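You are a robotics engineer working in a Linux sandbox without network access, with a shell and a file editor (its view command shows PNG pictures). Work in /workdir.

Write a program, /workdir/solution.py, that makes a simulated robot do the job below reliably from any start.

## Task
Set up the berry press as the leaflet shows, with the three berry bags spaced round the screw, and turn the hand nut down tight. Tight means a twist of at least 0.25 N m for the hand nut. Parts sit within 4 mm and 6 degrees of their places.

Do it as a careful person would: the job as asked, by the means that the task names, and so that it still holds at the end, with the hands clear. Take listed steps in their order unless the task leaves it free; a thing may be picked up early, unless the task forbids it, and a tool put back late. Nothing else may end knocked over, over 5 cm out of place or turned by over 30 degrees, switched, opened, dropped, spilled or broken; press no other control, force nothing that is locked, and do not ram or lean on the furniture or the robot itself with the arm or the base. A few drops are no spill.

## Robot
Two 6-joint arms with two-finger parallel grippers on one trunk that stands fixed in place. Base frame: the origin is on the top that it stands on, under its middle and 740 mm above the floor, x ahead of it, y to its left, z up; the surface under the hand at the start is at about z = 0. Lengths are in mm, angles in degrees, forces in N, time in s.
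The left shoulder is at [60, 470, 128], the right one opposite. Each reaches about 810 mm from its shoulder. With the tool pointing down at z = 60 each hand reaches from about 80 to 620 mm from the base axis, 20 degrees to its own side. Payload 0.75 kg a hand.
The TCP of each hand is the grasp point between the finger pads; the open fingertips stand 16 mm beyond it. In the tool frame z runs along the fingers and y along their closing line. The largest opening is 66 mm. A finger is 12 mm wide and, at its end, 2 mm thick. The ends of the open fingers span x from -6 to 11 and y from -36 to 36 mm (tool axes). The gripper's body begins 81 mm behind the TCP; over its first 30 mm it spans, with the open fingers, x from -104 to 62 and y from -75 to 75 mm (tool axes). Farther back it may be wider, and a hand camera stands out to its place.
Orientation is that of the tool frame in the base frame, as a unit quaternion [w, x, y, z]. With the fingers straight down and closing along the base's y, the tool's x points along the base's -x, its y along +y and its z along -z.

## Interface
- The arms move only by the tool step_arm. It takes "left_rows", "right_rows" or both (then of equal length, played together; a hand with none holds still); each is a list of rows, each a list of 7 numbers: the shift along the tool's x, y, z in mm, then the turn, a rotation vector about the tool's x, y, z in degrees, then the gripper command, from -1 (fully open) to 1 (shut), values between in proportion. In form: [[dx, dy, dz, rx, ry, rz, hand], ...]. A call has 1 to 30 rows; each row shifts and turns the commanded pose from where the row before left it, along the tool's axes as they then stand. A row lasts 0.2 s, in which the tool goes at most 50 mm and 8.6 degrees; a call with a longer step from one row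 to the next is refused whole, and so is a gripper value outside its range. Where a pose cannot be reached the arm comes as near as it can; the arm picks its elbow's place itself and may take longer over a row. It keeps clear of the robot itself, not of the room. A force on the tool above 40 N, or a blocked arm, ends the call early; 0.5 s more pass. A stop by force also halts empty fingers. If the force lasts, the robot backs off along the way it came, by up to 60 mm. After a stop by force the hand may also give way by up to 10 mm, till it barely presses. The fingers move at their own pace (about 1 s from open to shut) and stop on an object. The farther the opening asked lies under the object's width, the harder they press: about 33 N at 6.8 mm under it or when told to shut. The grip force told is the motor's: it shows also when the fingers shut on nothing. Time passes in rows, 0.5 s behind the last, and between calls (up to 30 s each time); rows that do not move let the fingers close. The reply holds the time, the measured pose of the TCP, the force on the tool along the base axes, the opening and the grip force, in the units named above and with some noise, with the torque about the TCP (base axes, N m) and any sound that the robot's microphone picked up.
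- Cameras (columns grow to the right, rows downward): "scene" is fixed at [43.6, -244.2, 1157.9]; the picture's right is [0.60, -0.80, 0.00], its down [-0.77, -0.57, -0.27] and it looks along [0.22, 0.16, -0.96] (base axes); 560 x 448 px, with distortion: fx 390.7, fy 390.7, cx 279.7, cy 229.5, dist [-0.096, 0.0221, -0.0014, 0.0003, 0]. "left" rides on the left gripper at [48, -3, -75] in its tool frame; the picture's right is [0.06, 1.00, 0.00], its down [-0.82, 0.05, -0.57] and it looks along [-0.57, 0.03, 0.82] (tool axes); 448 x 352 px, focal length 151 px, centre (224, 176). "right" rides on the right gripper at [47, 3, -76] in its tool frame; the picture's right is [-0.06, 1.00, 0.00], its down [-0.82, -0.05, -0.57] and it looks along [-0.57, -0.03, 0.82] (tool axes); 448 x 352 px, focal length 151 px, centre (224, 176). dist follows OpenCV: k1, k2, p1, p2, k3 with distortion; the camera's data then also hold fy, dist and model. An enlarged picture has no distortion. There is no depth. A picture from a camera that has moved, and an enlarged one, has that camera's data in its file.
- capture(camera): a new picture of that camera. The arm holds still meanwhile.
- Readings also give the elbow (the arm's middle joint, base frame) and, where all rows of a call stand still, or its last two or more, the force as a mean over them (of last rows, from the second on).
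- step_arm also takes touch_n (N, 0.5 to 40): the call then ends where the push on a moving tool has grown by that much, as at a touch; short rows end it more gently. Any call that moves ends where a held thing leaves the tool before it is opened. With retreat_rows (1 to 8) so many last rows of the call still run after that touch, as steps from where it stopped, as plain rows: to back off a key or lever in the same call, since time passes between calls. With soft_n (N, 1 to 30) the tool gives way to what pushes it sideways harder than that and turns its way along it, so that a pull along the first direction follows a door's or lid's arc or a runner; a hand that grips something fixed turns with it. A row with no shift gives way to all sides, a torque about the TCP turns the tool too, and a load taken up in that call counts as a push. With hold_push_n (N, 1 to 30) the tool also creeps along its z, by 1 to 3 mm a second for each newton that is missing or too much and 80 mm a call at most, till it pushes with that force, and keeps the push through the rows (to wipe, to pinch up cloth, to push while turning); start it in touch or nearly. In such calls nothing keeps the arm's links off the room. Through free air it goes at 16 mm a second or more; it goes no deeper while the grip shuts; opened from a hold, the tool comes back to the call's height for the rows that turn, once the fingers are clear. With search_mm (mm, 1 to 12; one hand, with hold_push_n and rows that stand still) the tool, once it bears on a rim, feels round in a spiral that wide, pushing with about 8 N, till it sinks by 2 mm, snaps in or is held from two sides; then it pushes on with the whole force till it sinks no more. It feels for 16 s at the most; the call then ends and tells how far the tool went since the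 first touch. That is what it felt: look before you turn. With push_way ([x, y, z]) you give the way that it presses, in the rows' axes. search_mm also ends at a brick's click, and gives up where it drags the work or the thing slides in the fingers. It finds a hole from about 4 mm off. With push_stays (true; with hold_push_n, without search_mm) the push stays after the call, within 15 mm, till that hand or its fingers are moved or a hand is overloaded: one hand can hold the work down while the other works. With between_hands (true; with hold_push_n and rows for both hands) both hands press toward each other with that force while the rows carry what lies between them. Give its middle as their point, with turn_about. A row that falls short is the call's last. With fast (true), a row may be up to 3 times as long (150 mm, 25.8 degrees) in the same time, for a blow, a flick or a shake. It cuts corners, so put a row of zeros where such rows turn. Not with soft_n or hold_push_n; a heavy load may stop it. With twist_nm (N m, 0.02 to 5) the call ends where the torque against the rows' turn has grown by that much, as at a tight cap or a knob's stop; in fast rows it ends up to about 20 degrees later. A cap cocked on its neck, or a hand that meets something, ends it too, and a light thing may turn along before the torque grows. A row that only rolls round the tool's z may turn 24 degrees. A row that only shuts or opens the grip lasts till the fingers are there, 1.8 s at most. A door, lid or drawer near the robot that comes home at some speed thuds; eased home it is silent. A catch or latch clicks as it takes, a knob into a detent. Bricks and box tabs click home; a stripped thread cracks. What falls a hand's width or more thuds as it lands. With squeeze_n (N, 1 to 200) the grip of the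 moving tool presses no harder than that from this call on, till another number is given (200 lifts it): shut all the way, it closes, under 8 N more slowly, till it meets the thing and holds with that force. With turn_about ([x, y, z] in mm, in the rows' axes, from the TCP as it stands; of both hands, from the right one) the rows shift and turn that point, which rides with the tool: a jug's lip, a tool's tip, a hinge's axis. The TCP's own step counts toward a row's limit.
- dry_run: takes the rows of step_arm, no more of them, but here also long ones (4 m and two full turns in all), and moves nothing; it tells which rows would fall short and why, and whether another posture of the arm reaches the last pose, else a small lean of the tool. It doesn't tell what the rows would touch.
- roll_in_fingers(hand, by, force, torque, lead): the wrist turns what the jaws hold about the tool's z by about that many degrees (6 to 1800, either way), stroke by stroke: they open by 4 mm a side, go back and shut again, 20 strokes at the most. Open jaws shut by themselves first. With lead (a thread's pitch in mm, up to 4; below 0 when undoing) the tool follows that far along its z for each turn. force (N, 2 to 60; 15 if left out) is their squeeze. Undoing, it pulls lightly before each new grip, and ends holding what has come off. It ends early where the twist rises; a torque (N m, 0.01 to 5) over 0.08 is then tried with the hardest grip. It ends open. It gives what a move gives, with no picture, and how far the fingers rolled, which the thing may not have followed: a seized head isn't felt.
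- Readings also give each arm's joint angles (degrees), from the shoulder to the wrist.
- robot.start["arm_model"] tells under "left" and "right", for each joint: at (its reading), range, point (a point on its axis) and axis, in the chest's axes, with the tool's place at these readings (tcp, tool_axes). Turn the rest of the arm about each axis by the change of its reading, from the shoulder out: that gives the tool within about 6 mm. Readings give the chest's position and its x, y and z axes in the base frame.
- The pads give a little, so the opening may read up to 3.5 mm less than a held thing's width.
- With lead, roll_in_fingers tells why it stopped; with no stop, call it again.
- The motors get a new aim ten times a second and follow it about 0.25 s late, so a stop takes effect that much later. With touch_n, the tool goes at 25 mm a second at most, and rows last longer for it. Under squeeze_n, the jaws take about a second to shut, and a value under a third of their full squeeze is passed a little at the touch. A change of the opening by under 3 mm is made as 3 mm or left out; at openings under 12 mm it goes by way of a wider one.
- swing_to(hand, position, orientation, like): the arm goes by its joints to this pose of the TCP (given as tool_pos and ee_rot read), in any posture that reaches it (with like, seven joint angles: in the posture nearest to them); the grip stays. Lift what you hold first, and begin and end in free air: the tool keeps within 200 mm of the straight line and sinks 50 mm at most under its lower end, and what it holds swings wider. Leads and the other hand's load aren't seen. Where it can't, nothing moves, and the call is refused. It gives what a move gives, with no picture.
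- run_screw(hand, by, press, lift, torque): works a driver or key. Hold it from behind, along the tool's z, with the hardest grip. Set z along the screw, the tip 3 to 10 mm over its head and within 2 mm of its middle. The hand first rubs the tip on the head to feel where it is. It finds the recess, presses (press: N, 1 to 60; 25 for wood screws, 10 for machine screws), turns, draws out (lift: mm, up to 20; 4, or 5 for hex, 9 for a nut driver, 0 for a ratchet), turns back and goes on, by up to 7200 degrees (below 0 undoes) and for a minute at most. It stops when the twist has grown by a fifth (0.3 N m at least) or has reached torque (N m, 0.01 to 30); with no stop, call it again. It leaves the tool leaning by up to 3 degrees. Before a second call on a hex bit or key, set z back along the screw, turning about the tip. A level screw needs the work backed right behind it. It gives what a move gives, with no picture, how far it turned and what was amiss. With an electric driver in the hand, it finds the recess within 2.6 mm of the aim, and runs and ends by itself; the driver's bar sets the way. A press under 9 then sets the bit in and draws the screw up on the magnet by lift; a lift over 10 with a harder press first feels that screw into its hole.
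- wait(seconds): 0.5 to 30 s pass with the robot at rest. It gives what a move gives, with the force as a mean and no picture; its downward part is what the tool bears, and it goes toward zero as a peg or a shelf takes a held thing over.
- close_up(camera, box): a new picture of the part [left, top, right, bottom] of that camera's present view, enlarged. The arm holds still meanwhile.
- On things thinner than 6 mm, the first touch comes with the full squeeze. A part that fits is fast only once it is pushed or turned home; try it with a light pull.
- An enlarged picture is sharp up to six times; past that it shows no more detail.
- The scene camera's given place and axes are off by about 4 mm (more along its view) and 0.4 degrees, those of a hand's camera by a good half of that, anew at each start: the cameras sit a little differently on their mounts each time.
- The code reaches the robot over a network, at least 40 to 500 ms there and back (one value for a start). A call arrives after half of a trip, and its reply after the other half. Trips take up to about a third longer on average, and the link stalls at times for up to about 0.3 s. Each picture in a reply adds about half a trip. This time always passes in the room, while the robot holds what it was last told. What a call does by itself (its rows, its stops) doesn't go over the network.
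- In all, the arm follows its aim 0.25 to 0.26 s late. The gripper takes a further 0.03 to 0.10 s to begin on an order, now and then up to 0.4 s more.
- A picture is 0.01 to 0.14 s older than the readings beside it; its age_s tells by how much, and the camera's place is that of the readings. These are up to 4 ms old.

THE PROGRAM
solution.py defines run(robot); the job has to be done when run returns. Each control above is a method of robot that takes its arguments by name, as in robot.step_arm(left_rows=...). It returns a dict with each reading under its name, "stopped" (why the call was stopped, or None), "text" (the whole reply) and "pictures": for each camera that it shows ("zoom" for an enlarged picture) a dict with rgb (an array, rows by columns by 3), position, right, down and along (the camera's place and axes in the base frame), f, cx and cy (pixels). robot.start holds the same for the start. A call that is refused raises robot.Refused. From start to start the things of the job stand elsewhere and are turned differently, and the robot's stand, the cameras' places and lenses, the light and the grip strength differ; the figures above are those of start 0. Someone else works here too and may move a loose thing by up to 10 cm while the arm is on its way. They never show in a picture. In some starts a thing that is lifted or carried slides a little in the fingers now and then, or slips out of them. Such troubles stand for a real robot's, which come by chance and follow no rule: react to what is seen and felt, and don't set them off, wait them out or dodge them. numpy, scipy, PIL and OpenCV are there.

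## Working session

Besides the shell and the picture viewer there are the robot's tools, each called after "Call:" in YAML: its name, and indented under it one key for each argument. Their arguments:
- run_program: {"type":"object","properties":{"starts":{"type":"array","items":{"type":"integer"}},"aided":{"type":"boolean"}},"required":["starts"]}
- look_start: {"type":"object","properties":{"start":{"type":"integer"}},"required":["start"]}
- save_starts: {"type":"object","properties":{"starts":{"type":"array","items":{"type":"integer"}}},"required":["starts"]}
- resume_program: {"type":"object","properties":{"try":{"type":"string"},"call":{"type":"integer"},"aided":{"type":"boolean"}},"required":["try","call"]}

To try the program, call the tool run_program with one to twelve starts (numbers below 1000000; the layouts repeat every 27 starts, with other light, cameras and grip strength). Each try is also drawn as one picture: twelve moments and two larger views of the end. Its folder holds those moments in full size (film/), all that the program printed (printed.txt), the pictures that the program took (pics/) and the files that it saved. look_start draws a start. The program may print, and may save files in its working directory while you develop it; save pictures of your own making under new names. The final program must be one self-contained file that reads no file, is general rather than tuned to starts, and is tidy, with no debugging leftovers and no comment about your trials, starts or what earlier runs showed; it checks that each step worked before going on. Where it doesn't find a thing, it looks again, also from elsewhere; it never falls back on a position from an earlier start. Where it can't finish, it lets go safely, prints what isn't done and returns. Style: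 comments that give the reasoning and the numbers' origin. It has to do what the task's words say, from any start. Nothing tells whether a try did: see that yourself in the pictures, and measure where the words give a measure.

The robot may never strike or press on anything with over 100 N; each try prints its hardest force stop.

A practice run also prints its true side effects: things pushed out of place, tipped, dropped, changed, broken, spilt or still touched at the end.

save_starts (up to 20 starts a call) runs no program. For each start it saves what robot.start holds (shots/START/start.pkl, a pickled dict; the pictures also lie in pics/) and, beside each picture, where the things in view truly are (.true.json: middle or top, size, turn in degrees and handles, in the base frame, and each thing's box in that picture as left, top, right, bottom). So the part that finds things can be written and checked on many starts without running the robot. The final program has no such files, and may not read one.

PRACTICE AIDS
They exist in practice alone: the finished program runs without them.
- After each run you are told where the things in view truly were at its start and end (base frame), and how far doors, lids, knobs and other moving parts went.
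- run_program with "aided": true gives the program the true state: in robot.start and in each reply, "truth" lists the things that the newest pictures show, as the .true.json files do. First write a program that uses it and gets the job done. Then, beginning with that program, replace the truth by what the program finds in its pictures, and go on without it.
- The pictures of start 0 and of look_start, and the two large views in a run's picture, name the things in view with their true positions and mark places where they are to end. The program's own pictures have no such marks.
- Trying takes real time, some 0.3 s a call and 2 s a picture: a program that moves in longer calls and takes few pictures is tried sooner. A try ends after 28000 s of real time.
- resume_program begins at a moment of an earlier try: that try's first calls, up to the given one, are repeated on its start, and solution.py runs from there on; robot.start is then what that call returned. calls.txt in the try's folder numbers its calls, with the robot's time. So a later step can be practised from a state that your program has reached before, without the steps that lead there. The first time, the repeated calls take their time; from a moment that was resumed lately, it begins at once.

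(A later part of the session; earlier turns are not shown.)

```bash
cd /workdir; wc -l src/*.py; cat src/i_job.py
```

```text
   80 src/a_base.py
  231 src/b_shapes.py
  239 src/c_vision.py
  229 src/d_arm.py
  120 src/e_world.py
  163 src/f_calib.py
  176 src/g_survey.py
  180 src/h_plan.py
  399 src/i_job.py
 1817 total


# ---------------------------------------------------------------- the job

STEPS = {'plate': 1, 'bag': 3, 'stave': 10, 'hoop': 1, 'ram': 1, 'nut': 1}      # in the leaflet's order
SQUEEZE = {'bag': 4}        # N; berries bruise from about 7 N on
PITCH = 2.0                 # of the screw
TIGHT = 0.42                # N m over the free nut's reading: 0.25 is asked, and the grip cams out near 0.9


def screwed(pose, angle):
    """The nut's pose when it has been turned down by an angle."""
    return pose @ rz(-angle) @ at(z=-PITCH * angle / 360)


class Job:
    def __init__(self, robot):
        self.robot, self.arms = robot, [Arm(robot, side) for side in ('left', 'right')]
        self.pan, self.fitted, self.loose, self.seats = None, [], [], {}
        self.working = None     # the one arm that isn't parked
        self.move = None        # its present or last move
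        self.held = None        # the thing in its hand
        self.hold = None        # that thing's pose in the tool frame
        self.attempt = None     # the arm and the tool pose that are being tried
        self.failures = []      # those at which something went wrong
        self.mishaps, self.tight = 0, False

    @property
    def things(self):
        return [self.pan] + self.fitted + self.loose

    def use(self, arm):
        """One arm works at a time; the other is folded up over its base."""
        if self.working not in (None, arm):
            solids = solids_of(self.things) + walls(self.things) if self.loose else UNSURVEYED
            self.working.follow(Space(self.working, solids, self.working.gap).route(self.working.q, PARKED))
        self.working = arm

    def prepare(self):
        for arm in self.arms:
            arm.synchronise()
            arm.follow([PARKED])
        calibration = Calibration(self.arms)
        for arm in self.arms:
            self.use(arm)
            calibrate(calibration, arm)
        self.pan = Thing('pan', calibration.spout())
        log('rms', np.sqrt((calibration.misses() ** 2).mean(0)), calibration.values, to_step(self.pan.pose))  #DBG
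        self.seats = {kind: seats(kind, self.pan.pose) for kind in STEPS}
        self.survey()
        checkpoint('00', self)  #DBG

    def over_press(self, thing):
        return norm((thing.middle - self.pan.pose[:3, 3])[:2]) < 90

    def search_press(self, kind):
        """The parts of a kind that stand in the press, but are not known to be in their places."""
        self.use(min(self.arms, key=lambda arm: norm(self.pan.middle - arm.shoulder[:3, 3])))
        views, found = closer_looks(self.working, self.pan.middle), []
        for seat in self.missing(kind):
            sureness, pose = locate_astray(kind, seat.pose, views, solids_of([self.pan] + self.fitted + found))
            log('  in press %.2f' % sureness, to_step(inv(seat.pose) @ pose), true_miss(kind, pose)); [keep('press', view, kind, pose) for view in views]  #DBG
            if sureness > SURE and possible(Thing(kind, at(z=8) @ pose), found):
                found.append(Thing(kind, pose))
        return found

    def survey(self):
        """Finds all that is not yet in its place. What is missing is sought again from other places."""
        suspects, self.loose = {thing.kind for thing in self.loose if self.over_press(thing)}, []
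        astray = [thing for kind in suspects for thing in self.search_press(kind)]
        known = [self.pan] + self.fitted + astray
        wanted = {kind: count - sum(thing.kind == kind for thing in known) for kind, count in STEPS.items()}
        wanted.update(rack=1, leaflet=1)
        views, visited, best = [], [], []
        for shift in (0, None, 11, None, None):
            if shift is not None:
                for arm in sorted(self.arms, key=lambda arm: arm is not self.working):
                    self.use(arm)
                    views += tour(arm, shift - 4 * (self.mishaps % 3))
            found, doubts = identify(views, known, wanted)
            log('survey', len(found), 'of', sum(wanted.values()), np.round(doubts).tolist())  #DBG
            best, fresh = max(found, best, key=len), 0
            for place in doubts:
                if fresh < 5 and all(norm(place - seen) > 45 for seen in visited):
                    self.use(min(self.arms, key=lambda arm: norm(place - arm.shoulder[:3, 3])))
                    views += closer_looks(self.working, place)
                    visited.append(place)
                    fresh += 1
            if not fresh and len(best) == sum(wanted.values()):
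                break
        self.loose = astray + best
        for view in views: keep('survey', view)  #DBG
        log('things', *['%s %s' % (thing.kind, thing.middle.round()) for thing in self.loose])  #DBG

    # ------------------------------------------------------------ moving one part

    def others(self, thing):
        return solids_of(other for other in self.things if other is not thing)

    def travel(self, tool):
        """Takes the working arm, and what it holds, round all else to a pose."""
        arm, load = self.working, ()
        if self.held:
            load = carry(self.hold, np.vstack([self.held.shape.edges[::4, :3], *(solid.corners[::3] for solid in self.held.shape.solids)]))
        space = space_among(arm, self.things, self.held, max(arm.gap, arm.opening), load)
        arm.follow(space.route(arm.q, inverse(arm.shoulder, tool)), 0.8 if self.held else 1.0)

    def rise(self, least, most):
        """Lifts the tool straight up, as far between these heights as the arm's reach allows."""
        arm = self.working
        space = space_among(arm, self.things, self.held, arm.gap)
        need, height = min(8, space.clearance(arm.q) - 1), least
        while height < most and space.free(inverse(arm.shoulder, at(z=height + 10) @ arm.pose), need):
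            height += 10
        arm.line(at(z=height) @ arm.pose, pace=0.45)

    def find(self, thing, reach):
        """Looks at a thing at rest from where the hand is, and corrects its pose."""
        view = self.working.look_at(thing, reach)
        sureness, pose = locate(thing, view, self.others(thing), reach)
        log('  found %.2f' % sureness, to_step(inv(thing.pose) @ pose), true_miss(thing.kind, pose)); keep('find', view, thing.kind, pose)  #DBG
        if sureness < 0.5:
            raise Trouble(f'the {thing.kind} is not seen where it should be')
        thing.put(pose)

    def reach_round(self, thing, grip):
        """Brings the open fingers down round a thing, after a look from just above it."""
        arm = self.working
        arm.opening = grip.opening
        self.travel(at(z=HOVER) @ thing.pose @ grip.pose)
        self.find(thing, 14)
        tool = thing.pose @ grip.pose
        arm.line(at(z=HOVER - 10) @ tool, at(z=12) @ tool, pace=0.45)
        arm.come_down(tool, PAD)

    def holds(self, grip):
        """The pads give, so the opening reads up to 3.5 mm under the width; on nothing it reads 0."""
        return max(grip.width - 5, 1.5) < self.working.gap < grip.width + 3

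    def shut(self, thing, grip):
        arm = self.working
        arm.set_opening(0, SQUEEZE.get(thing.kind, 200))
        log('  gap', arm.gap, arm.reply[arm.side + '_finger_force'], arm.miss(thing.pose @ grip.pose, PAD))  #DBG
        if not self.holds(grip):
            raise Trouble(f'the fingers shut to {arm.gap:.0f} mm on the {thing.kind}')
        self.hold = inv(grip.pose)

    def take(self, move):
        arm, thing = move.arm, move.thing
        self.use(arm)
        self.move, self.attempt = move, (arm, move.start @ move.grip.pose)
        thing.put(move.start)
        self.reach_round(thing, move.grip)
        self.shut(thing, move.grip)
        # The jaws have centred the part between them; across that, it sits as the hand has missed it.
        self.hold = at(*-arm.miss(thing.pose @ move.grip.pose, PAD) @ arm.pose[:3, :3] * [1, 0, 1]) @ self.hold
        self.held = thing
        if thing in self.fitted:
            self.fitted.remove(thing)
            self.loose.append(thing)
        self.rise(HOVER - 10, 125)

    def actual_grip(self):
        """The grip as the part now sits in the fingers."""
        grip = copy.copy(self.move.grip)
        grip.pose, grip.room = inv(self.hold), grip.room - 1.5
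        return grip

    def look_at_load(self):
        """Sees how the part sits in the fingers, and that the hand can still bring it home like that."""
        arm, thing, move = self.working, self.held, self.move
        if not self.holds(move.grip):
            raise Trouble(f'the {thing.kind} is no longer in the fingers')
        thing.put(arm.pose @ self.hold)
        view = arm.look_at(thing, 14)
        thing.put(view.tool @ self.hold)
        sureness, pose = locate_held(thing, view, view.tool @ at(*PAD))
        log('  in hand %.2f' % sureness, to_step(inv(view.tool @ at(*PAD)) @ pose @ inv(self.hold) @ at(*PAD)), true_miss(thing.kind, pose)); keep('hand', view, thing.kind, pose, self.hold)  #DBG
        if sureness < 0.45:
            raise Trouble(f'the {thing.kind} is not seen well in the fingers')
        self.hold = inv(view.tool) @ pose
        thing.put(pose)
        if norm(to_step(self.hold @ move.grip.pose)) > 8:
            space = space_among(arm, self.things, thing, move.grip.release)
            if strain(space, [shift @ move.end @ inv(self.hold) for shift in move.seat.shifts], move.grip.room - 1.5) == np.inf:
                raise Trouble(f'the {thing.kind} has slid too far in the fingers')

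    def look_at_pan(self, point):
        """How the pan is shifted against what the readings say, seen from here."""
        view = self.working.look(point, 75)
        pose, share, count = fit(SHAPES['pan'], self.pan.pose, [view], [2, 2, 2, 0.3, 0.3, 0.3], (3, 2, 1, 0.8), self.others(self.pan), at(*point))
        shift = pose @ inv(self.pan.pose)
        log('  pan %.2f %d' % (share, count), to_step(at(*-point) @ shift @ at(*point))[:3])  #DBG
        return shift if share > 0.55 and count > 30 else np.eye(4)

    def enter(self, seat, end):
        """Gets the held part's foot into its socket or onto the screw. The chamfers are too blunt to guide
        it and dragging would swing it in the fingers, so it is lifted and tried again along a spiral."""
        arm, mouth = self.working, at(z=seat.depth) @ end
        for count in range(12):
            aside = carry(rz(137.5 * count), [0.7 * np.sqrt(count), 0, 0])
            arm.dip(at(*aside) @ mouth @ inv(self.hold), self.hold[:3, 3], 8)
            log('  entry', self.miss(mouth))  #DBG
            if self.start_thread(end) if seat.kind == 'nut' else self.miss(mouth)[2] < -4:
                return
            arm.line(at(z=18) @ mouth @ inv(self.hold), pace=0.25)
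            self.look_at_load()
        raise Trouble(f'the {seat.kind} does not go into its place')

    def miss(self, pose):
        """How far the held part's foot is from a pose."""
        return self.working.miss(pose @ inv(self.hold), self.hold[:3, 3])

    def put(self, seat, end):
        arm, thing = self.working, self.held
        self.travel(seat.ways[0] @ end @ inv(self.hold))
        self.attempt = arm, end @ self.move.grip.pose
        self.look_at_load()
        arm.line(*(way @ end @ inv(self.hold) for way in seat.ways), pace=0.4)
        self.look_at_load()
        if seat.in_press:
            end = self.look_at_pan(carry(end, [0, 0, min(seat.depth, 20)])) @ end
        if not seat.depth:
            arm.dip(end @ inv(self.hold), self.hold[:3, 3], 2)
        else:
            self.enter(seat, end)
            if seat.kind == 'nut':
                end = screwed(end, 90)
            arm.line(at(z=-2) @ end @ inv(self.hold), pace=0.2)
        log('  seated', self.miss(end))  #DBG
        if self.miss(end)[2] > 4:
            raise Trouble(f'the {thing.kind} stays {self.miss(end)[2]:.0f} mm above its place')
        arm.set_opening(self.move.grip.release)
        self.held = None
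        thing.put(end)
        self.rise(HOVER, HOVER)
        self.find(thing, 10)
        # 4 mm are allowed, and the look is good to 1 mm; from above, it tells heights less well.
        if seat.in_press and norm(thing.pose[:2, 3] - end[:2, 3]) < 3 and abs(thing.pose[2, 3] - end[2, 3]) < 4.5:
            self.loose.remove(thing)
            self.fitted.append(thing)
            thing.put(end)
        elif seat.in_press:
            self.note(f'the {thing.kind} is off its place and will be set anew')

    # ------------------------------------------------------------ the nut

    def stroke(self, pose, angle, pace=0.75, **options):
        """Takes the hand round the screw, as the nut would go from this pose."""
        arm = self.working
        arm.follow([inverse(arm.shoulder, screwed(pose, part) @ inv(self.hold)) for part in np.linspace(0, angle, 10)[1:]], pace, **options)

    def start_thread(self, end):
        """Gives the nut its first quarter turn and then a light pull. Tells whether the thread holds it."""
        arm = self.working
        self.stroke(at(z=-2) @ end, 90)
        low = arm.pose
        with suppress(Trouble):
            arm.line(at(z=11) @ low, pace=0.2)
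        log('  tug', (arm.pose - low)[:3, 3], arm.reply[arm.side + '_wrist_force'], arm.reply['stopped'])  #DBG
        return (arm.pose - low)[2, 3] < 5

    def wrench(self, pose, idle):
        """Turns on in steps of 2 degrees, about 0.06 N m each, reading the twist at rest. Returns the most that it reached."""
        arm, most = self.working, 0.0
        pose = pose @ rz(bearing((inv(pose) @ arm.pose @ self.hold)[:, 0]))
        for count in range(10):
            self.stroke(screwed(pose, 2 * count + 1), 1, 0.3)
            most = max(most, arm.twist - idle)
            log('    wrench %.2f' % (arm.twist - idle), arm.gap)  #DBG
            if most > TIGHT or arm.twist - idle < most - 0.1:       # tight, or the fingers begin to slip
                break
        return most

    def tighten(self):
        """Quarter turns by the wings' tips. A look before each one gives their place and the nut's progress."""
        move, arm, ram = self.move, self.move.arm, self.fitted[-2]
        nut, idle = move.thing, [0.12]      # N m that the joints' friction shows in a free stroke

        def next_wings():
            """The nut on the screw's axis, by the pair of wings that leaves the longest stroke; and that stroke."""
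            ahead = wrap(bearing((inv(move.end) @ nut.pose)[:, 0]) + 37, 90) - 37
            nut.put(at(z=nut.pose[2, 3] - move.end[2, 3]) @ move.end @ rz(ahead))
            return at(z=2) @ nut.pose, 90 + ahead       # the hand sags by about 2 mm in a stroke

        self.use(arm)
        next_wings()
        self.reach_round(nut, move.grip)
        for _ in range(45):     # 13 mm of thread take 26 strokes
            pose, angle = next_wings()
            self.shut(nut, move.grip)
            try:
                self.stroke(pose, angle, twist_nm=0.3)
                idle.append(arm.twist)
                twist = 0.0
            except Trouble as trouble:
                log('  stop', trouble)  #DBG
                twist = self.wrench(pose, np.median(idle))
            arm.set_opening(OPEN)
            if twist > 0.75 * TIGHT:
                self.rise(HOVER, HOVER)
                if nut.pose[2, 3] > ram.pose[2, 3] + RAM_TOP + 2.5:
                    raise Trouble('the nut binds above the ram')
                self.tight = True
                return
            turned = -bearing((inv(pose) @ arm.pose @ self.hold)[:, 0])
            back = 90 if turned > 82 else 0
            self.stroke(screwed(pose, turned), -back, 1.0)
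            nut.put(screwed(nut.pose, turned) @ rz(back))
            self.find(nut, 6)
        raise Trouble('the nut does not come down tight')

    # ------------------------------------------------------------ the steps, and what goes wrong in them

    def note(self, mishap):
        print(f'Mishap: {mishap}.')
        log('MISHAP', mishap)  #DBG
        self.mishaps += 1

    def missing(self, kind):
        taken = [thing.seat for thing in self.fitted]
        return [seat for seat in self.seats[kind] if seat not in taken]

    def advance(self, kind):
        """Makes one move toward filling the seats of this kind. A part that is astray in the press goes first."""
        things = [thing for thing in self.loose if thing.kind == kind]
        things = [thing for thing in things if self.over_press(thing)] or things
        move = Planner(self.arms, self.things, self.failures).choose(things, [thing for thing in self.fitted if thing.passing], self.missing(kind))
        if not move:
            self.mishaps += 2       # the survey has been thorough, so another one is unlikely to help
            raise Trouble(f'no {kind} is found that an arm can bring to its place')
        log('MOVE', kind, move.thing.middle.round(), move.arm.side, move.grip.name, self.seats[kind].index(move.seat) if move.seat.in_press else move.end[:3, 3], '%.1f' % move.cost, move.passing)  #DBG
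        self.take(move)
        move.thing.seat, move.thing.passing = move.seat, move.passing
        self.put(move.seat, move.end)
        self.attempt = None
        checkpoint('%02d' % len(self.fitted), self)  #DBG

    def set_aside(self):
        """Draws the held part out of the press and stands it on the table."""
        arm, thing = self.working, self.held
        self.rise(max(30, self.move.seat.ways[0][2, 3] + self.move.end[2, 3] - (arm.pose @ self.hold)[2, 3]), 0)
        planner = Planner([arm], self.things)
        for spot in planner.spots(thing):
            cost, end = planner.putting(arm, self.actual_grip(), spot, thing)
            if cost < np.inf:
                self.travel(spot.ways[0] @ end @ inv(self.hold))
                arm.line(end @ inv(self.hold), pace=0.15)
                thing.put(end)
                return

    def let_go(self):
        """Frees the hand and parks the arm."""
        arm = self.working
        if self.held:
            self.held.put(arm.pose @ self.hold)
            with suppress(Trouble):
                if self.holds(self.move.grip):
                    self.set_aside()
            self.held = None
        if self.move and arm is self.move.arm:
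            with suppress(Trouble):
                arm.set_opening(max(arm.opening, min(arm.gap + 10, OPEN)))
                self.rise(HOVER if arm.pose[2, 3] < 200 else 0, 100)
        if arm:
            arm.synchronise()
            self.use(None)

    def work(self):
        self.prepare()
        self.carry_on()

    def carry_on(self):
        while not self.tight:
            try:
                kind = next((kind for kind in STEPS if self.missing(kind)), None)
                self.advance(kind) if kind else self.tighten()
            except Trouble as trouble:
                self.note(trouble)
                self.failures += [self.attempt] if self.attempt else []
                self.let_go()
                if kind:
                    self.survey()
            if self.mishaps > 10:
                raise Trouble('too much has gone wrong')


def run(robot):
    robot = _ROBOT[0] = _Counting(robot)  #DBG
    job = Job(robot)
    try:
        job.work()
    except (Trouble, robot.Refused) as trouble:
        left = [kind for kind, count in STEPS.items() if sum(thing.kind == kind for thing in job.fitted) < count]
        print(f"Not done: {', '.join(left + ['tightening the nut'])}. Reason: {trouble}.")
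        log('GAVE UP', trouble)  #DBG
    with suppress(Trouble, robot.Refused):
        job.let_go()
    robot.capture(camera='scene'); log('END', job.tight, job.mishaps)  #DBG
```

```bash
cd /workdir; cat src/d_arm.py
```

```text
# ---------------------------------------------------------------- the arms

# The links and ranges are those of robot.start["arm_model"], without its fixed third joint.
SHOULDER = {'left': at(60, 470, 128), 'right': at(60, -470, 128)}
OTHER = {'left': 'right', 'right': 'left'}
ELBOW, FOREARM, HAND = (59.55, 0, 300), 300, 199.7
# Kept well inside the ranges, and off the stretched elbow and the straight wrist.
LOWEST = np.array([-130, -95, 24, -160, 14, -167])
HIGHEST = np.array([130, 63, 165, 160, 119, 167])
PARKED = np.array([0, -50, 112, 0, 95, 0.0])     # folded up over its own base
OPEN = 66.0
SHAKE = np.array([0.4, 0, -1.0, 0.5, 0.9, 0.5])     # just breaks each joint loose; elbow and wrist cancel


def links(shoulder, q):
    """The poses of elbow, wrist and tool."""
    elbow = shoulder @ rz(q[0]) @ ry(q[1]) @ at(*ELBOW) @ ry(q[2])
    wrist = elbow @ at(z=FOREARM) @ rz(q[3]) @ ry(q[4])
    return elbow, wrist, wrist @ rz(q[5]) @ at(z=HAND)


def forward(shoulder, q):
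    return links(shoulder, q)[2]


def inverse(shoulder, pose):
    """The joint angles for a tool pose, with the elbow up. Out of reach, the elbow is stretched."""
    pose = inv(shoulder) @ pose
    wrist = pose[:3, 3] - HAND * pose[:3, 2]
    upper, kink = norm(ELBOW), np.arctan2(ELBOW[0], ELBOW[2])
    bend = np.arccos(np.clip((wrist @ wrist - upper ** 2 - FOREARM ** 2) / (2 * upper * FOREARM), -1, 1))
    pitch = np.arctan2(norm(wrist[:2]), wrist[2]) - np.arctan2(FOREARM * np.sin(bend), upper + FOREARM * np.cos(bend))
    q = bearing(wrist), (pitch - kink) / DEG, (bend + kink) / DEG
    rest = (rz(q[0]) @ ry(q[1] + q[2]))[:3, :3].T @ pose[:3, :3]
    return np.array([*q, bearing(rest[:2, 2]), lean(rest), bearing([-rest[2, 0], rest[2, 1]])])


def allowed(q):
    """Within the ranges, with the wrist not so near the shoulder's axis that it would whirl round."""
    reach = (ry(q[1]) @ at(*ELBOW) @ ry(q[2]))[0] @ [0, 0, FOREARM, 1]
    return bool((q > LOWEST).all() and (q < HIGHEST).all() and reach > 70)


def straight(shoulder, start, goal, step=12):
    """Joint angles along a straight move of the tool from one pose to another."""
    move = to_step(inv(start) @ goal)
    count = int(max(norm(move[:3]) / step, norm(move[3:]) / 4)) + 1
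    return [inverse(shoulder, start @ from_step(move * k / count)) for k in range(count + 1)]


def slack(q):
    """How far a joint's aim must lead it to keep it going down (first row) or up in angle, as
    measured in free air. Shoulder and elbow lift the arm's weight when their angle goes down."""
    shoulder = 1.5 + 1.4 * (ry(q[1]) @ at(*ELBOW))[0, 3] / 300
    return np.array([[-0.12, -max(shoulder, 0.6), -0.7, -0.12, -0.25, -0.12], [0.12, -0.15, 0.0, 0.12, 0.25, 0.12]])


class Arm:
    """One arm with its camera. Joint angles are the true ones: readings plus calibrated offsets."""

    def __init__(self, robot, side):
        self.robot, self.side, self.reply = robot, side, robot.start
        self.wide = robot.start['pictures'][side]
        self.shoulder, self.offset = SHOULDER[side], np.zeros(6)
        self.told_mount = inv(self.told_pose()) @ camera_pose(self.wide)
        self.mount = self.told_mount
        self.opening = OPEN
        self.aim_at(self.told_pose())

    def aim_at(self, pose):
        """Notes the commanded pose, and the joint readings that the motors aim at with it."""
        self.commanded, self.aim = pose, inverse(SHOULDER[self.side], pose)

    def told_pose(self):
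        w, x, y, z = self.reply[self.side + '_ee_rot']
        pose = at(*self.reply[self.side + '_tool_pos'])
        pose[:3, :3] = Rotation.from_quat([x, y, z, w]).as_matrix()
        return pose

    @property
    def q(self):
        return inverse(SHOULDER[self.side], self.told_pose()) + self.offset

    @property
    def pose(self):
        return forward(self.shoulder, self.q)

    @property
    def gap(self):
        return self.reply[self.side + '_finger_gap']

    @property
    def twist(self):
        return self.reply[self.side + '_wrist_torque'][2]

    def look(self, point, radius):
        """An enlarged picture round a point. The joints creep, so the picture's own pose is used."""
        local = carry(inv(self.pose @ self.mount), point)
        scale = self.wide['f'] / max(local[2], 20)
        return self.look_box(zoom_box(self.wide, local[:2] * scale + [self.wide['cx'], self.wide['cy']], 1.27 * radius * scale))

    def look_at(self, thing, margin):
        """An enlarged picture of as much of a thing as the camera can see, and so many mm round it."""
        view = View(self.wide, None)
        view.reading, view.gap = self.q - self.offset, self.gap
        points, pixels, _ = self.place_view(view).outline(thing.shape, thing.pose)
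        if not len(points):
            raise Trouble(f'the {thing.kind} is out of sight')
        margins = margin * view.f / view.local(points)[:, 2:]
        low, high = (pixels - margins).min(0), (pixels + margins).max(0)
        return self.look_box(zoom_box(self.wide, (low + high) / 2, ((high - low) / view.size).max() * view.size[0] / 2))

    def look_box(self, corners):
        picture = self.robot.close_up(camera=self.side, box=corners)['pictures']['zoom']
        view = View(picture, None)
        view.reading, view.gap = inverse(SHOULDER[self.side], camera_pose(picture) @ inv(self.told_mount)), self.gap
        return self.place_view(view)

    def place_view(self, view):
        view.tool = forward(self.shoulder, view.reading + self.offset)
        view.pose = view.tool @ self.mount
        view.fingers = [solid.moved(view.tool) for solid in finger_solids(view.gap)]
        return view

    def synchronise(self):
        """Rows count from the commanded pose, which no reading tells; swing_to sets it outright."""
        pose = self.told_pose()
        x, y, z, w = Rotation.from_matrix(pose[:3, :3]).as_quat()
        with suppress(self.robot.Refused):
            self.reply = self.robot.swing_to(hand=self.side, position=pose[:3, 3].tolist(), orientation=[w, x, y, z],
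                                             like=list(self.reply[self.side + '_joint angles']))
            self.aim_at(pose)

    def send(self, aims, **options):
        """Plays joint aims, one row each, or more where a row would be too long. The robot takes rows
        to 0.1 mm and 0.01 degrees, so they are rounded here and the next row makes up for it."""
        rows, reached = [], [self.commanded]
        for start, goal in zip([self.aim] + aims, aims):
            for count in itertools.count(1):
                poses = [forward(SHOULDER[self.side], start + (goal - start) * k / count) for k in range(count + 1)]
                steps = [to_step(inv(a) @ b) for a, b in zip(poses, poses[1:])]
                if all(norm(step[:3]) < 49 and norm(step[3:]) < 8.5 for step in steps):
                    break
            for pose in poses[1:]:
                step = [round(float(value), digits) for value, digits in zip(to_step(inv(reached[-1]) @ pose), (1, 1, 1, 2, 2, 2))]
                rows.append(step + [1 - 2 * self.opening / OPEN])
                reached.append(reached[-1] @ from_step(step))
        for first in range(0, len(rows), 30):
            self.reply = self.robot.step_arm(**{self.side + '_rows': rows[first:first + 30]}, **options)
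            if self.reply['stopped'] or 'out of reach' in self.reply['text']:
                self.aim_at(self.told_pose())       # a stop sets the commanded pose to the measured one
                raise Trouble(f"the {self.side} arm was stopped: {self.reply['stopped'] or 'out of reach'}")
        self.commanded, self.aim = reached[-1], aims[-1]

    def follow(self, path, pace=1.0, **options):
        """Goes through a list of joint angles, starting and ending gently, with the aims leading
        each joint by its slack. Pace 1 is 200 mm or 37 degrees a second."""
        path = np.array([self.q, *path])
        dense = [path[0]]
        for a, b in zip(path, path[1:]):
            count = int(abs(b - a).max() / 4) + 1
            dense += [a + (b - a) * (k + 1) / count for k in range(count)]
        dense, poses = np.array(dense), [forward(self.shoulder, q) for q in dense]
        steps = np.array([to_step(inv(a) @ b) for a, b in zip(poses, poses[1:])])
        rows = np.max([norm(steps[:, :3], axis=1) / 40, norm(steps[:, 3:], axis=1) / 7.4, abs(np.diff(dense, axis=0)).max(1) / 9], 0)
        way = np.r_[0, np.cumsum(rows / pace + 1e-9)]
        count = int(np.ceil(way[-1] + min(1.5, way[-1])))
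        speed = np.minimum(np.minimum(np.arange(count), np.arange(count)[::-1]) * 0.35 + 0.4, 1)
        stops = np.cumsum(speed) / speed.sum() * way[-1]
        lead, last, aims = self.aim + self.offset - path[0], path[0], []
        for q in np.transpose([np.interp(stops, way, angles) for angles in dense.T]):
            down, up = slack(q)
            moves = abs(q - last) > 0.12
            lead = np.where(moves, np.where(q > last, up, down), lead)
            last = np.where(moves, q, last)
            aims.append(q + lead - self.offset)
        self.send(aims, **options)

    def line(self, *goals, pace=1.0):
        """Takes the tool through these poses in straight moves."""
        self.follow([q for a, b in zip((self.pose, *goals), goals) for q in straight(self.shoulder, a, b)[1:]], pace)

    def miss(self, goal, point):
        """How far a point that rides with the tool is from where the goal would have it."""
        return carry(self.pose, point) - carry(goal, point)

    def come_down(self, goal, point):
        """The joints stick and slip by a millimetre or two, so small corrections only make them hunt.
        Instead the last stretch down is repeated, with the aim shifted against the miss."""
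        shift = np.zeros(3)
        for count in range(7):
            if count:
                self.line(at(*shift + [0, 0, 12]) @ goal, at(*shift) @ goal, pace=0.25)
            else:
                self.line(goal, pace=0.4)
            miss = self.miss(goal, point)
            log('    miss', miss)  #DBG
            if norm(miss[:2]) < 2 + count / 4 and abs(miss[2]) < 2.5 + count / 4:
                return
            if miss[2] > 9:     # far more than the joints ever stick
                break
            shift -= 0.6 * miss.clip(-5, 5)
        raise Trouble(f'the {self.side} hand does not get down to its grip')

    def dip(self, goal, point, depth):
        """Takes a point down through the place where the goal has it, to within a millimetre. A dying
        shake settles the other joints till the shoulder's arc leads there; then the shoulder alone moves."""
        mouth, shift = carry(goal, point), np.zeros(3)
        down = np.array([0, 1, 0, 0, 0, 0]) / norm((mouth - self.shoulder[:3, 3])[:2]) / DEG      # by 1 mm
        self.follow([inverse(self.shoulder, goal) - 11 * down], 0.25)
        for count in range(8):
            q = inverse(self.shoulder, at(*shift) @ goal)
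            centre = q + slack(q).mean(0) - self.offset
            centre[1] = self.q[1] + slack(q)[:, 1].mean() - self.offset[1] if count == 0 else self.aim[1]
            self.send([centre + SHAKE * share for share in (1, -0.85, 0.7, -0.55, 0.4, -0.25, 0.1, 0)])
            height = self.miss(goal, point)[2]
            ahead = (carry(forward(self.shoulder, self.q + height * down), point) - mouth)[:2]
            log('    miss', np.r_[ahead, height])  #DBG
            if norm(ahead) < 0.6 + 0.07 * count:
                break
            shift[:2] -= ahead / (count + 2)
        centre[1] = self.q[1] + slack(q)[1, 1] - self.offset[1]
        self.send([centre + down * way for way in np.linspace(0, height + depth, 5)])

    def set_opening(self, opening, squeeze=None):
        self.opening = opening
        self.send([self.aim], **({} if squeeze is None else {'squeeze_n': squeeze}))
```

```bash
cd /workdir; cat src/a_base.py src/b_shapes.py
```

```text
"""Sets up the berry press: drain plate, three bags, ten staves, hoop, ram and hand nut.

Lengths are in mm and angles in degrees; a pose is a 4 x 4 matrix in the base frame.
"""
import copy
import itertools
from contextlib import suppress

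import cv2
import numpy as np
from numpy.linalg import inv, norm
from scipy.optimize import least_squares
from scipy.spatial import ConvexHull
from scipy.spatial.transform import Rotation

DEG = np.pi / 180


class Trouble(Exception):
    """A step did not work out; its text says what was seen or felt."""


# ---------------------------------------------------------------- poses

def at(x=0.0, y=0.0, z=0.0):
    pose = np.eye(4)
    pose[:3, 3] = x, y, z
    return pose


def _turn(i, j, angle):
    pose = np.eye(4)
    pose[i, i] = pose[j, j] = np.cos(angle * DEG)
    pose[j, i] = np.sin(angle * DEG)
    pose[i, j] = -pose[j, i]
    return pose


def rx(angle):
    return _turn(1, 2, angle)


def ry(angle):
    return _turn(2, 0, angle)


def rz(angle):
    return _turn(0, 1, angle)


def from_step(step):
    """The pose that a shift and a rotation vector (six numbers) lead to."""
    pose = at(*step[:3])
    pose[:3, :3] = cv2.Rodrigues(np.asarray(step[3:], float) * DEG)[0]
    return pose


def to_step(pose):
    return np.r_[pose[:3, 3], Rotation.from_matrix(pose[:3, :3]).as_rotvec() / DEG]


def carry(pose, points):
    return np.asarray(points, float) @ pose[:3, :3].T + pose[:3, 3]


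def unit(vectors):
    return vectors / (norm(vectors, axis=-1, keepdims=True) + 1e-12)


def bearing(vector):
    return np.arctan2(vector[1], vector[0]) / DEG


def lean(pose):
    """The angle between a pose's z axis and the vertical."""
    return np.arccos(np.clip(pose[2, 2], -1, 1)) / DEG


def wrap(angle, period=360):
    return (angle + period / 2) % period - period / 2


# ---------------------------------------------------------------- shapes

class Solid:
    """A convex body, given by its corners. It blocks sight lines and paths."""

    def __init__(self, corners, planes=None):
        self.corners = np.asarray(corners, float)
        if planes is None:
            planes = ConvexHull(self.corners).equations
            planes = planes[np.unique(planes.round(4) + 0.0, axis=0, return_index=True)[1]]
        self.planes = planes
        self.middle = (self.corners.min(0) + self.corners.max(0)) / 2
        self.radius = norm(self.corners - self.middle, axis=1).max()

    def moved(self, pose):
        return Solid(carry(pose, self.corners), self.planes @ inv(pose))

    def distance(self, points):
        """Exact over a face, a little short near an edge, negative inside."""
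        return (points @ self.planes[:, :3].T + self.planes[:, 3]).max(-1)

    def hides(self, points, eye, swell):
        """Which sight lines pass through the body when it is swollen by so many mm."""
        start = points @ self.planes[:, :3].T + self.planes[:, 3] - swell
        slope = (eye - points) @ self.planes[:, :3].T
        cut = -start / np.where(abs(slope) < 1e-9, 1e-9, slope)
        enter = np.where(slope <= -1e-9, cut, 0).max(1).clip(min=0)
        return enter < np.where(slope > -1e-9, cut, 1).min(1).clip(max=1)


def box(xs, ys, zs):
    return np.array(list(itertools.product(xs, ys, zs)), float)


def ring(radius, z, count):
    angles = np.arange(count) * 2 * np.pi / count
    return np.c_[radius * np.cos(angles), radius * np.sin(angles), np.full(count, float(z))]


class Shape:
    """A part as convex solids, with points along the edges that a camera can see."""

    def __init__(self, step=5.0):
        self.step = step
        self.solids = []
        self.edges = np.zeros((0, 6))       # point and direction
        self.flanks = np.zeros((0, 4))      # radius, z and normal of turned surfaces
        self.tints = np.zeros((0, 5))       # point, colour and how much that colour counts there

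    @property
    def middle(self):
        corners = np.vstack([solid.corners for solid in self.solids])
        return (corners.min(0) + corners.max(0)) / 2

    @property
    def radius(self):
        return norm(np.vstack([solid.corners for solid in self.solids]) - self.middle, axis=1).max()

    def tint(self, points, colour, weight):
        self.tints = np.vstack([self.tints, [[*point, colour, weight / len(points)] for point in points]])
        return self

    def line(self, a, b):
        a, b = np.asarray(a, float), np.asarray(b, float)
        count = int(np.clip(round(norm(b - a) / self.step), 1, 14))
        points = a + (b - a) * ((np.arange(count) + 0.5) / count)[:, None]
        self.edges = np.vstack([self.edges, np.c_[points, np.tile(unit(b - a), (count, 1))]])
        return self

    def loop(self, corners):
        for a, b in zip(corners, np.roll(corners, -1, axis=0)):
            self.line(a, b)
        return self

    def circle(self, radius, z, most=48):
        points = ring(radius, z, int(np.clip(2 * np.pi * radius / self.step, 16, most)))
        self.edges = np.vstack([self.edges, np.c_[points, np.cross([0, 0, 1 / radius], points)]])
        return self

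    def block(self, corners, edges=True):
        solid = Solid(corners)
        self.solids.append(solid)
        on_face = abs(solid.corners @ solid.planes[:, :3].T + solid.planes[:, 3]) < 1e-3
        for i, j in itertools.combinations(range(len(corners) if edges else 0), 2):
            if (on_face[i] & on_face[j]).sum() >= 2:
                self.line(solid.corners[i], solid.corners[j])
        return self

    def turned(self, profile, outline=True):
        """A convex body of revolution about z, from (radius, z) pairs going up."""
        self.block(np.vstack([ring(r * 1.005, z, 20) for r, z in profile]), edges=False)
        for a, b in zip(np.array(profile[:-1], float), np.array(profile[1:], float)):
            count = int(norm(b - a) / self.step) if outline else 0
            normal = unit(np.array([b[1] - a[1], a[0] - b[0]]))
            for k in range(count):
                self.flanks = np.vstack([self.flanks, np.r_[a + (b - a) * (k + 0.5) / count, normal]])
        return self

    def outline(self, eye):
        """The edges, and the points where sight lines from eye graze turned surfaces."""
        r, z, out, up = self.flanks.T
        cosine = (r - up * (eye[2] - z) / out) / (norm(eye[:2]) + 1e-9)
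        parts = [self.edges]
        for side in (-1, 1):
            angle = bearing(eye) * DEG + side * np.arccos(cosine.clip(-1, 1))
            points = np.c_[r * np.cos(angle), r * np.sin(angle), z]
            normals = np.c_[out * np.cos(angle), out * np.sin(angle), up]
            parts.append(np.c_[points, unit(np.cross(normals, points - eye))][abs(cosine) < 1])
        return np.vstack(parts)


# The parts' sizes were measured in enlarged pictures from calibrated hand cameras.
# Each part's origin is in the middle of its foot; the pan's x points along its spout.
PAN_TOP, SOCKET_FLOOR, SOCKET_RADIUS, SCREW_TOP = 46.1, 30.0, 67.13, 170.0
PLATE_TOP, BAG_TOP, STAVE_SHOULDER, STAVE_TOP, HOOP_TOP, RAM_TOP = 2.5, 50.0, 90.0, 108.0, 16.0, 56.0
PINK, GREY = 3, 4       # the colours' layers in a survey


def pan_shape():
    shape = Shape(6).turned([(104, 0), (104, 42)], outline=False).turned([(82, 30), (82, PAN_TOP)], outline=False)
    shape.turned([(7.6, PAN_TOP), (7.6, SCREW_TOP)]).block(box((100, 124), (-11, 11), (20, 42)), edges=False)
    shape.circle(104, 42).circle(98.9, 42).circle(82.05, PAN_TOP).circle(6.1, SCREW_TOP)
    for k in range(10):
        shape.loop(carry(rz(36 * k), box((59.9, 74.36), (-16.75, 16.75), (PAN_TOP,))[[0, 1, 3, 2]]))
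    return shape


def plate_shape():
    shape = Shape(4).turned([(57, 0), (57, PLATE_TOP)]).turned([(12.5, PLATE_TOP), (12.5, 19.5)])
    shape.circle(57, PLATE_TOP).circle(12.5, PLATE_TOP).circle(12.5, 19.5).circle(8.65, 19.5)
    return shape.tint(ring(40, PLATE_TOP, 12), GREY, 0.3).tint(ring(68, 0, 12), GREY, -0.3)


def bag_shape():
    shape = Shape(3).turned([(14.5, 0), (18.5, 3), (21.2, 8), (21.8, 25), (20.6, 42), (17.5, 47), (12.6, BAG_TOP)])
    for z in (15, 33):
        shape.tint(ring(16, z, 10), PINK, 1).tint(ring(38, z, 12), PINK, -0.5)
    return shape.circle(12.6, BAG_TOP - 0.5)


def stave_shape():
    """x runs through the thickness. The foot has a chamfer of 2 mm, the tenon a taper."""
    shape = Shape(4).block(box((-7, 7), (-16.5, 16.5), (2, STAVE_SHOULDER)))
    return shape.block(np.vstack([box((-3, 3), (-11, 11), (STAVE_SHOULDER, 102)), box((-1.2, 1.2), (-7, 7), (STAVE_TOP,))]))


def hoop_shape():
    """x runs through the lugs. Only the top face is seen well, as the sides mirror the table."""
    shape = Shape(3).circle(76.4, HOOP_TOP, 150).circle(72.7, HOOP_TOP, 150)
    wall = np.vstack([carry(rz(side * 9), box((72.5, 76.7), (0,), (0, HOOP_TOP))) for side in (-1, 1)])
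    for k in range(20):
        shape.block(carry(rz(18 * k), wall), edges=False)
    for turn in (rz(0), rz(180)):
        lug = carry(turn, box((76, 98.2), (-4, 4), (0, HOOP_TOP)))
        shape.block(lug, edges=False).line(lug[1], lug[5]).line(lug[5], lug[7]).line(lug[7], lug[3])
    return shape


def ram_shape():
    shape = Shape(4).turned([(56.2, 0), (56.2, 16)]).turned([(19, 16), (19, RAM_TOP)])
    return shape.circle(56.2, 0).circle(56.2, 16).circle(19, 16).circle(19, RAM_TOP).circle(8.9, RAM_TOP)


def nut_shape():
    shape = Shape(3).turned([(16, 0), (16, 23.8)]).circle(16, 0).circle(16, 23.8).circle(8.2, 23.8)
    for k in range(4):
        shape.block(carry(rz(90 * k), box((15, 28.4), (-5.4, 5.4), (9.3, 22.5))))
    return shape


def rack_shape():
    shape = Shape(8).block(box((-54, 54), (-100, 100), (0, 23.8)))
    for x, y in itertools.product((-26, 26), range(-76, 77, 38)):
        shape.loop(box((x - 17.4, x + 17.4), (y - 7.9, y + 7.9), (23.8,))[[0, 1, 3, 2]])
    return shape


def leaflet_shape():
    """An A3 sheet that leans back by 30 degrees on a stand; the origin is under its front edge."""
    shape = Shape(8).block(np.vstack([box((0, 190), (-210, 210), (0,)), box((148,), (-210, 210), (257,))]), edges=False)
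    shape.line((0, -210, 0), (0, 210, 0)).line((0, -210, 0), (74, -210, 128)).line((0, 210, 0), (74, 210, 128))
    across = np.linspace(-200, 200, 12)
    return shape.tint(box((9,), across, (15,)), GREY, 1).tint(box((-12,), across, (0,)), GREY, -1) \
                .tint(box((9, 19), (-200, 200), (15,)), GREY, 0.5).tint(box((9, 19), (-222, 222), (15,)), GREY, -0.5)


SHAPES = {'pan': pan_shape(), 'plate': plate_shape(), 'bag': bag_shape(), 'stave': stave_shape(), 'hoop': hoop_shape(),
          'ram': ram_shape(), 'nut': nut_shape(), 'rack': rack_shape(), 'leaflet': leaflet_shape()}


class Thing:
    """A part or an obstacle at a known place."""

    def __init__(self, kind, pose):
        self.kind, self.shape = kind, SHAPES[kind]
        self.seat, self.passing = None, False
        self.put(pose)

    def put(self, pose):
        self.pose, self.middle = pose, carry(pose, self.shape.middle)
        self.solids = [solid.moved(pose) for solid in self.shape.solids]


# The gripper in the tool frame, measured in pictures from the other hand. A row of FINGER
# is a cross-section: z, lowest and highest x, inner and outer face beyond half the opening.
FINGER = np.array([[16, -3.5, 9.5, 0, 2.5], [0, -9.5, 12.5, 1.5, 9], [-20, -16, 16, 4, 17],
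                   [-45, -25, 26, 7, 26], [-81, -29, 30, 9, 29]])
GRIPPER_BODY = np.array(
    [[0, y, -98, 25] for y in range(-60, 61, 20)]                           # the fingers' rail
    + [[-24, 0, -98, 20], [51, 0, -86, 16], [36, 0, -108, 20]]              # its middle, the camera
    + [[-88, 0, -122, 38], [-106, 0, -112, 20], [-52, 0, -122, 28]]         # the bracket
    + [[0, 0, z, 40] for z in (-135, -170, -200)], float)                   # motor and wrist


def finger_points(gap, side, levels, across):
    low, high, inner, outer = (np.interp(-levels, -FINGER[:, 0], FINGER[:, k]) for k in range(1, 5))
    return np.vstack([np.c_[low + (high - low) * share, side * (gap / 2 + face), levels]
                      for share in np.linspace(0, 1, across) for face in (inner, outer)])


def finger_solids(gap):
    return [Solid(finger_points(gap, side, FINGER[:, 0], 2)) for side in (-1, 1)]


def gripper_balls(gap):
    """The gripper as balls (x, y, z, radius); the slim fingers as points on their faces."""
    levels = np.array([16, 11, 5, -2, -10, -19, -29, -40, -52, -66, -80.0])
    points = np.vstack([finger_points(gap, side, levels, 4) for side in (-1, 1)])
    return np.vstack([np.c_[points, np.zeros(len(points))], GRIPPER_BODY])
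```

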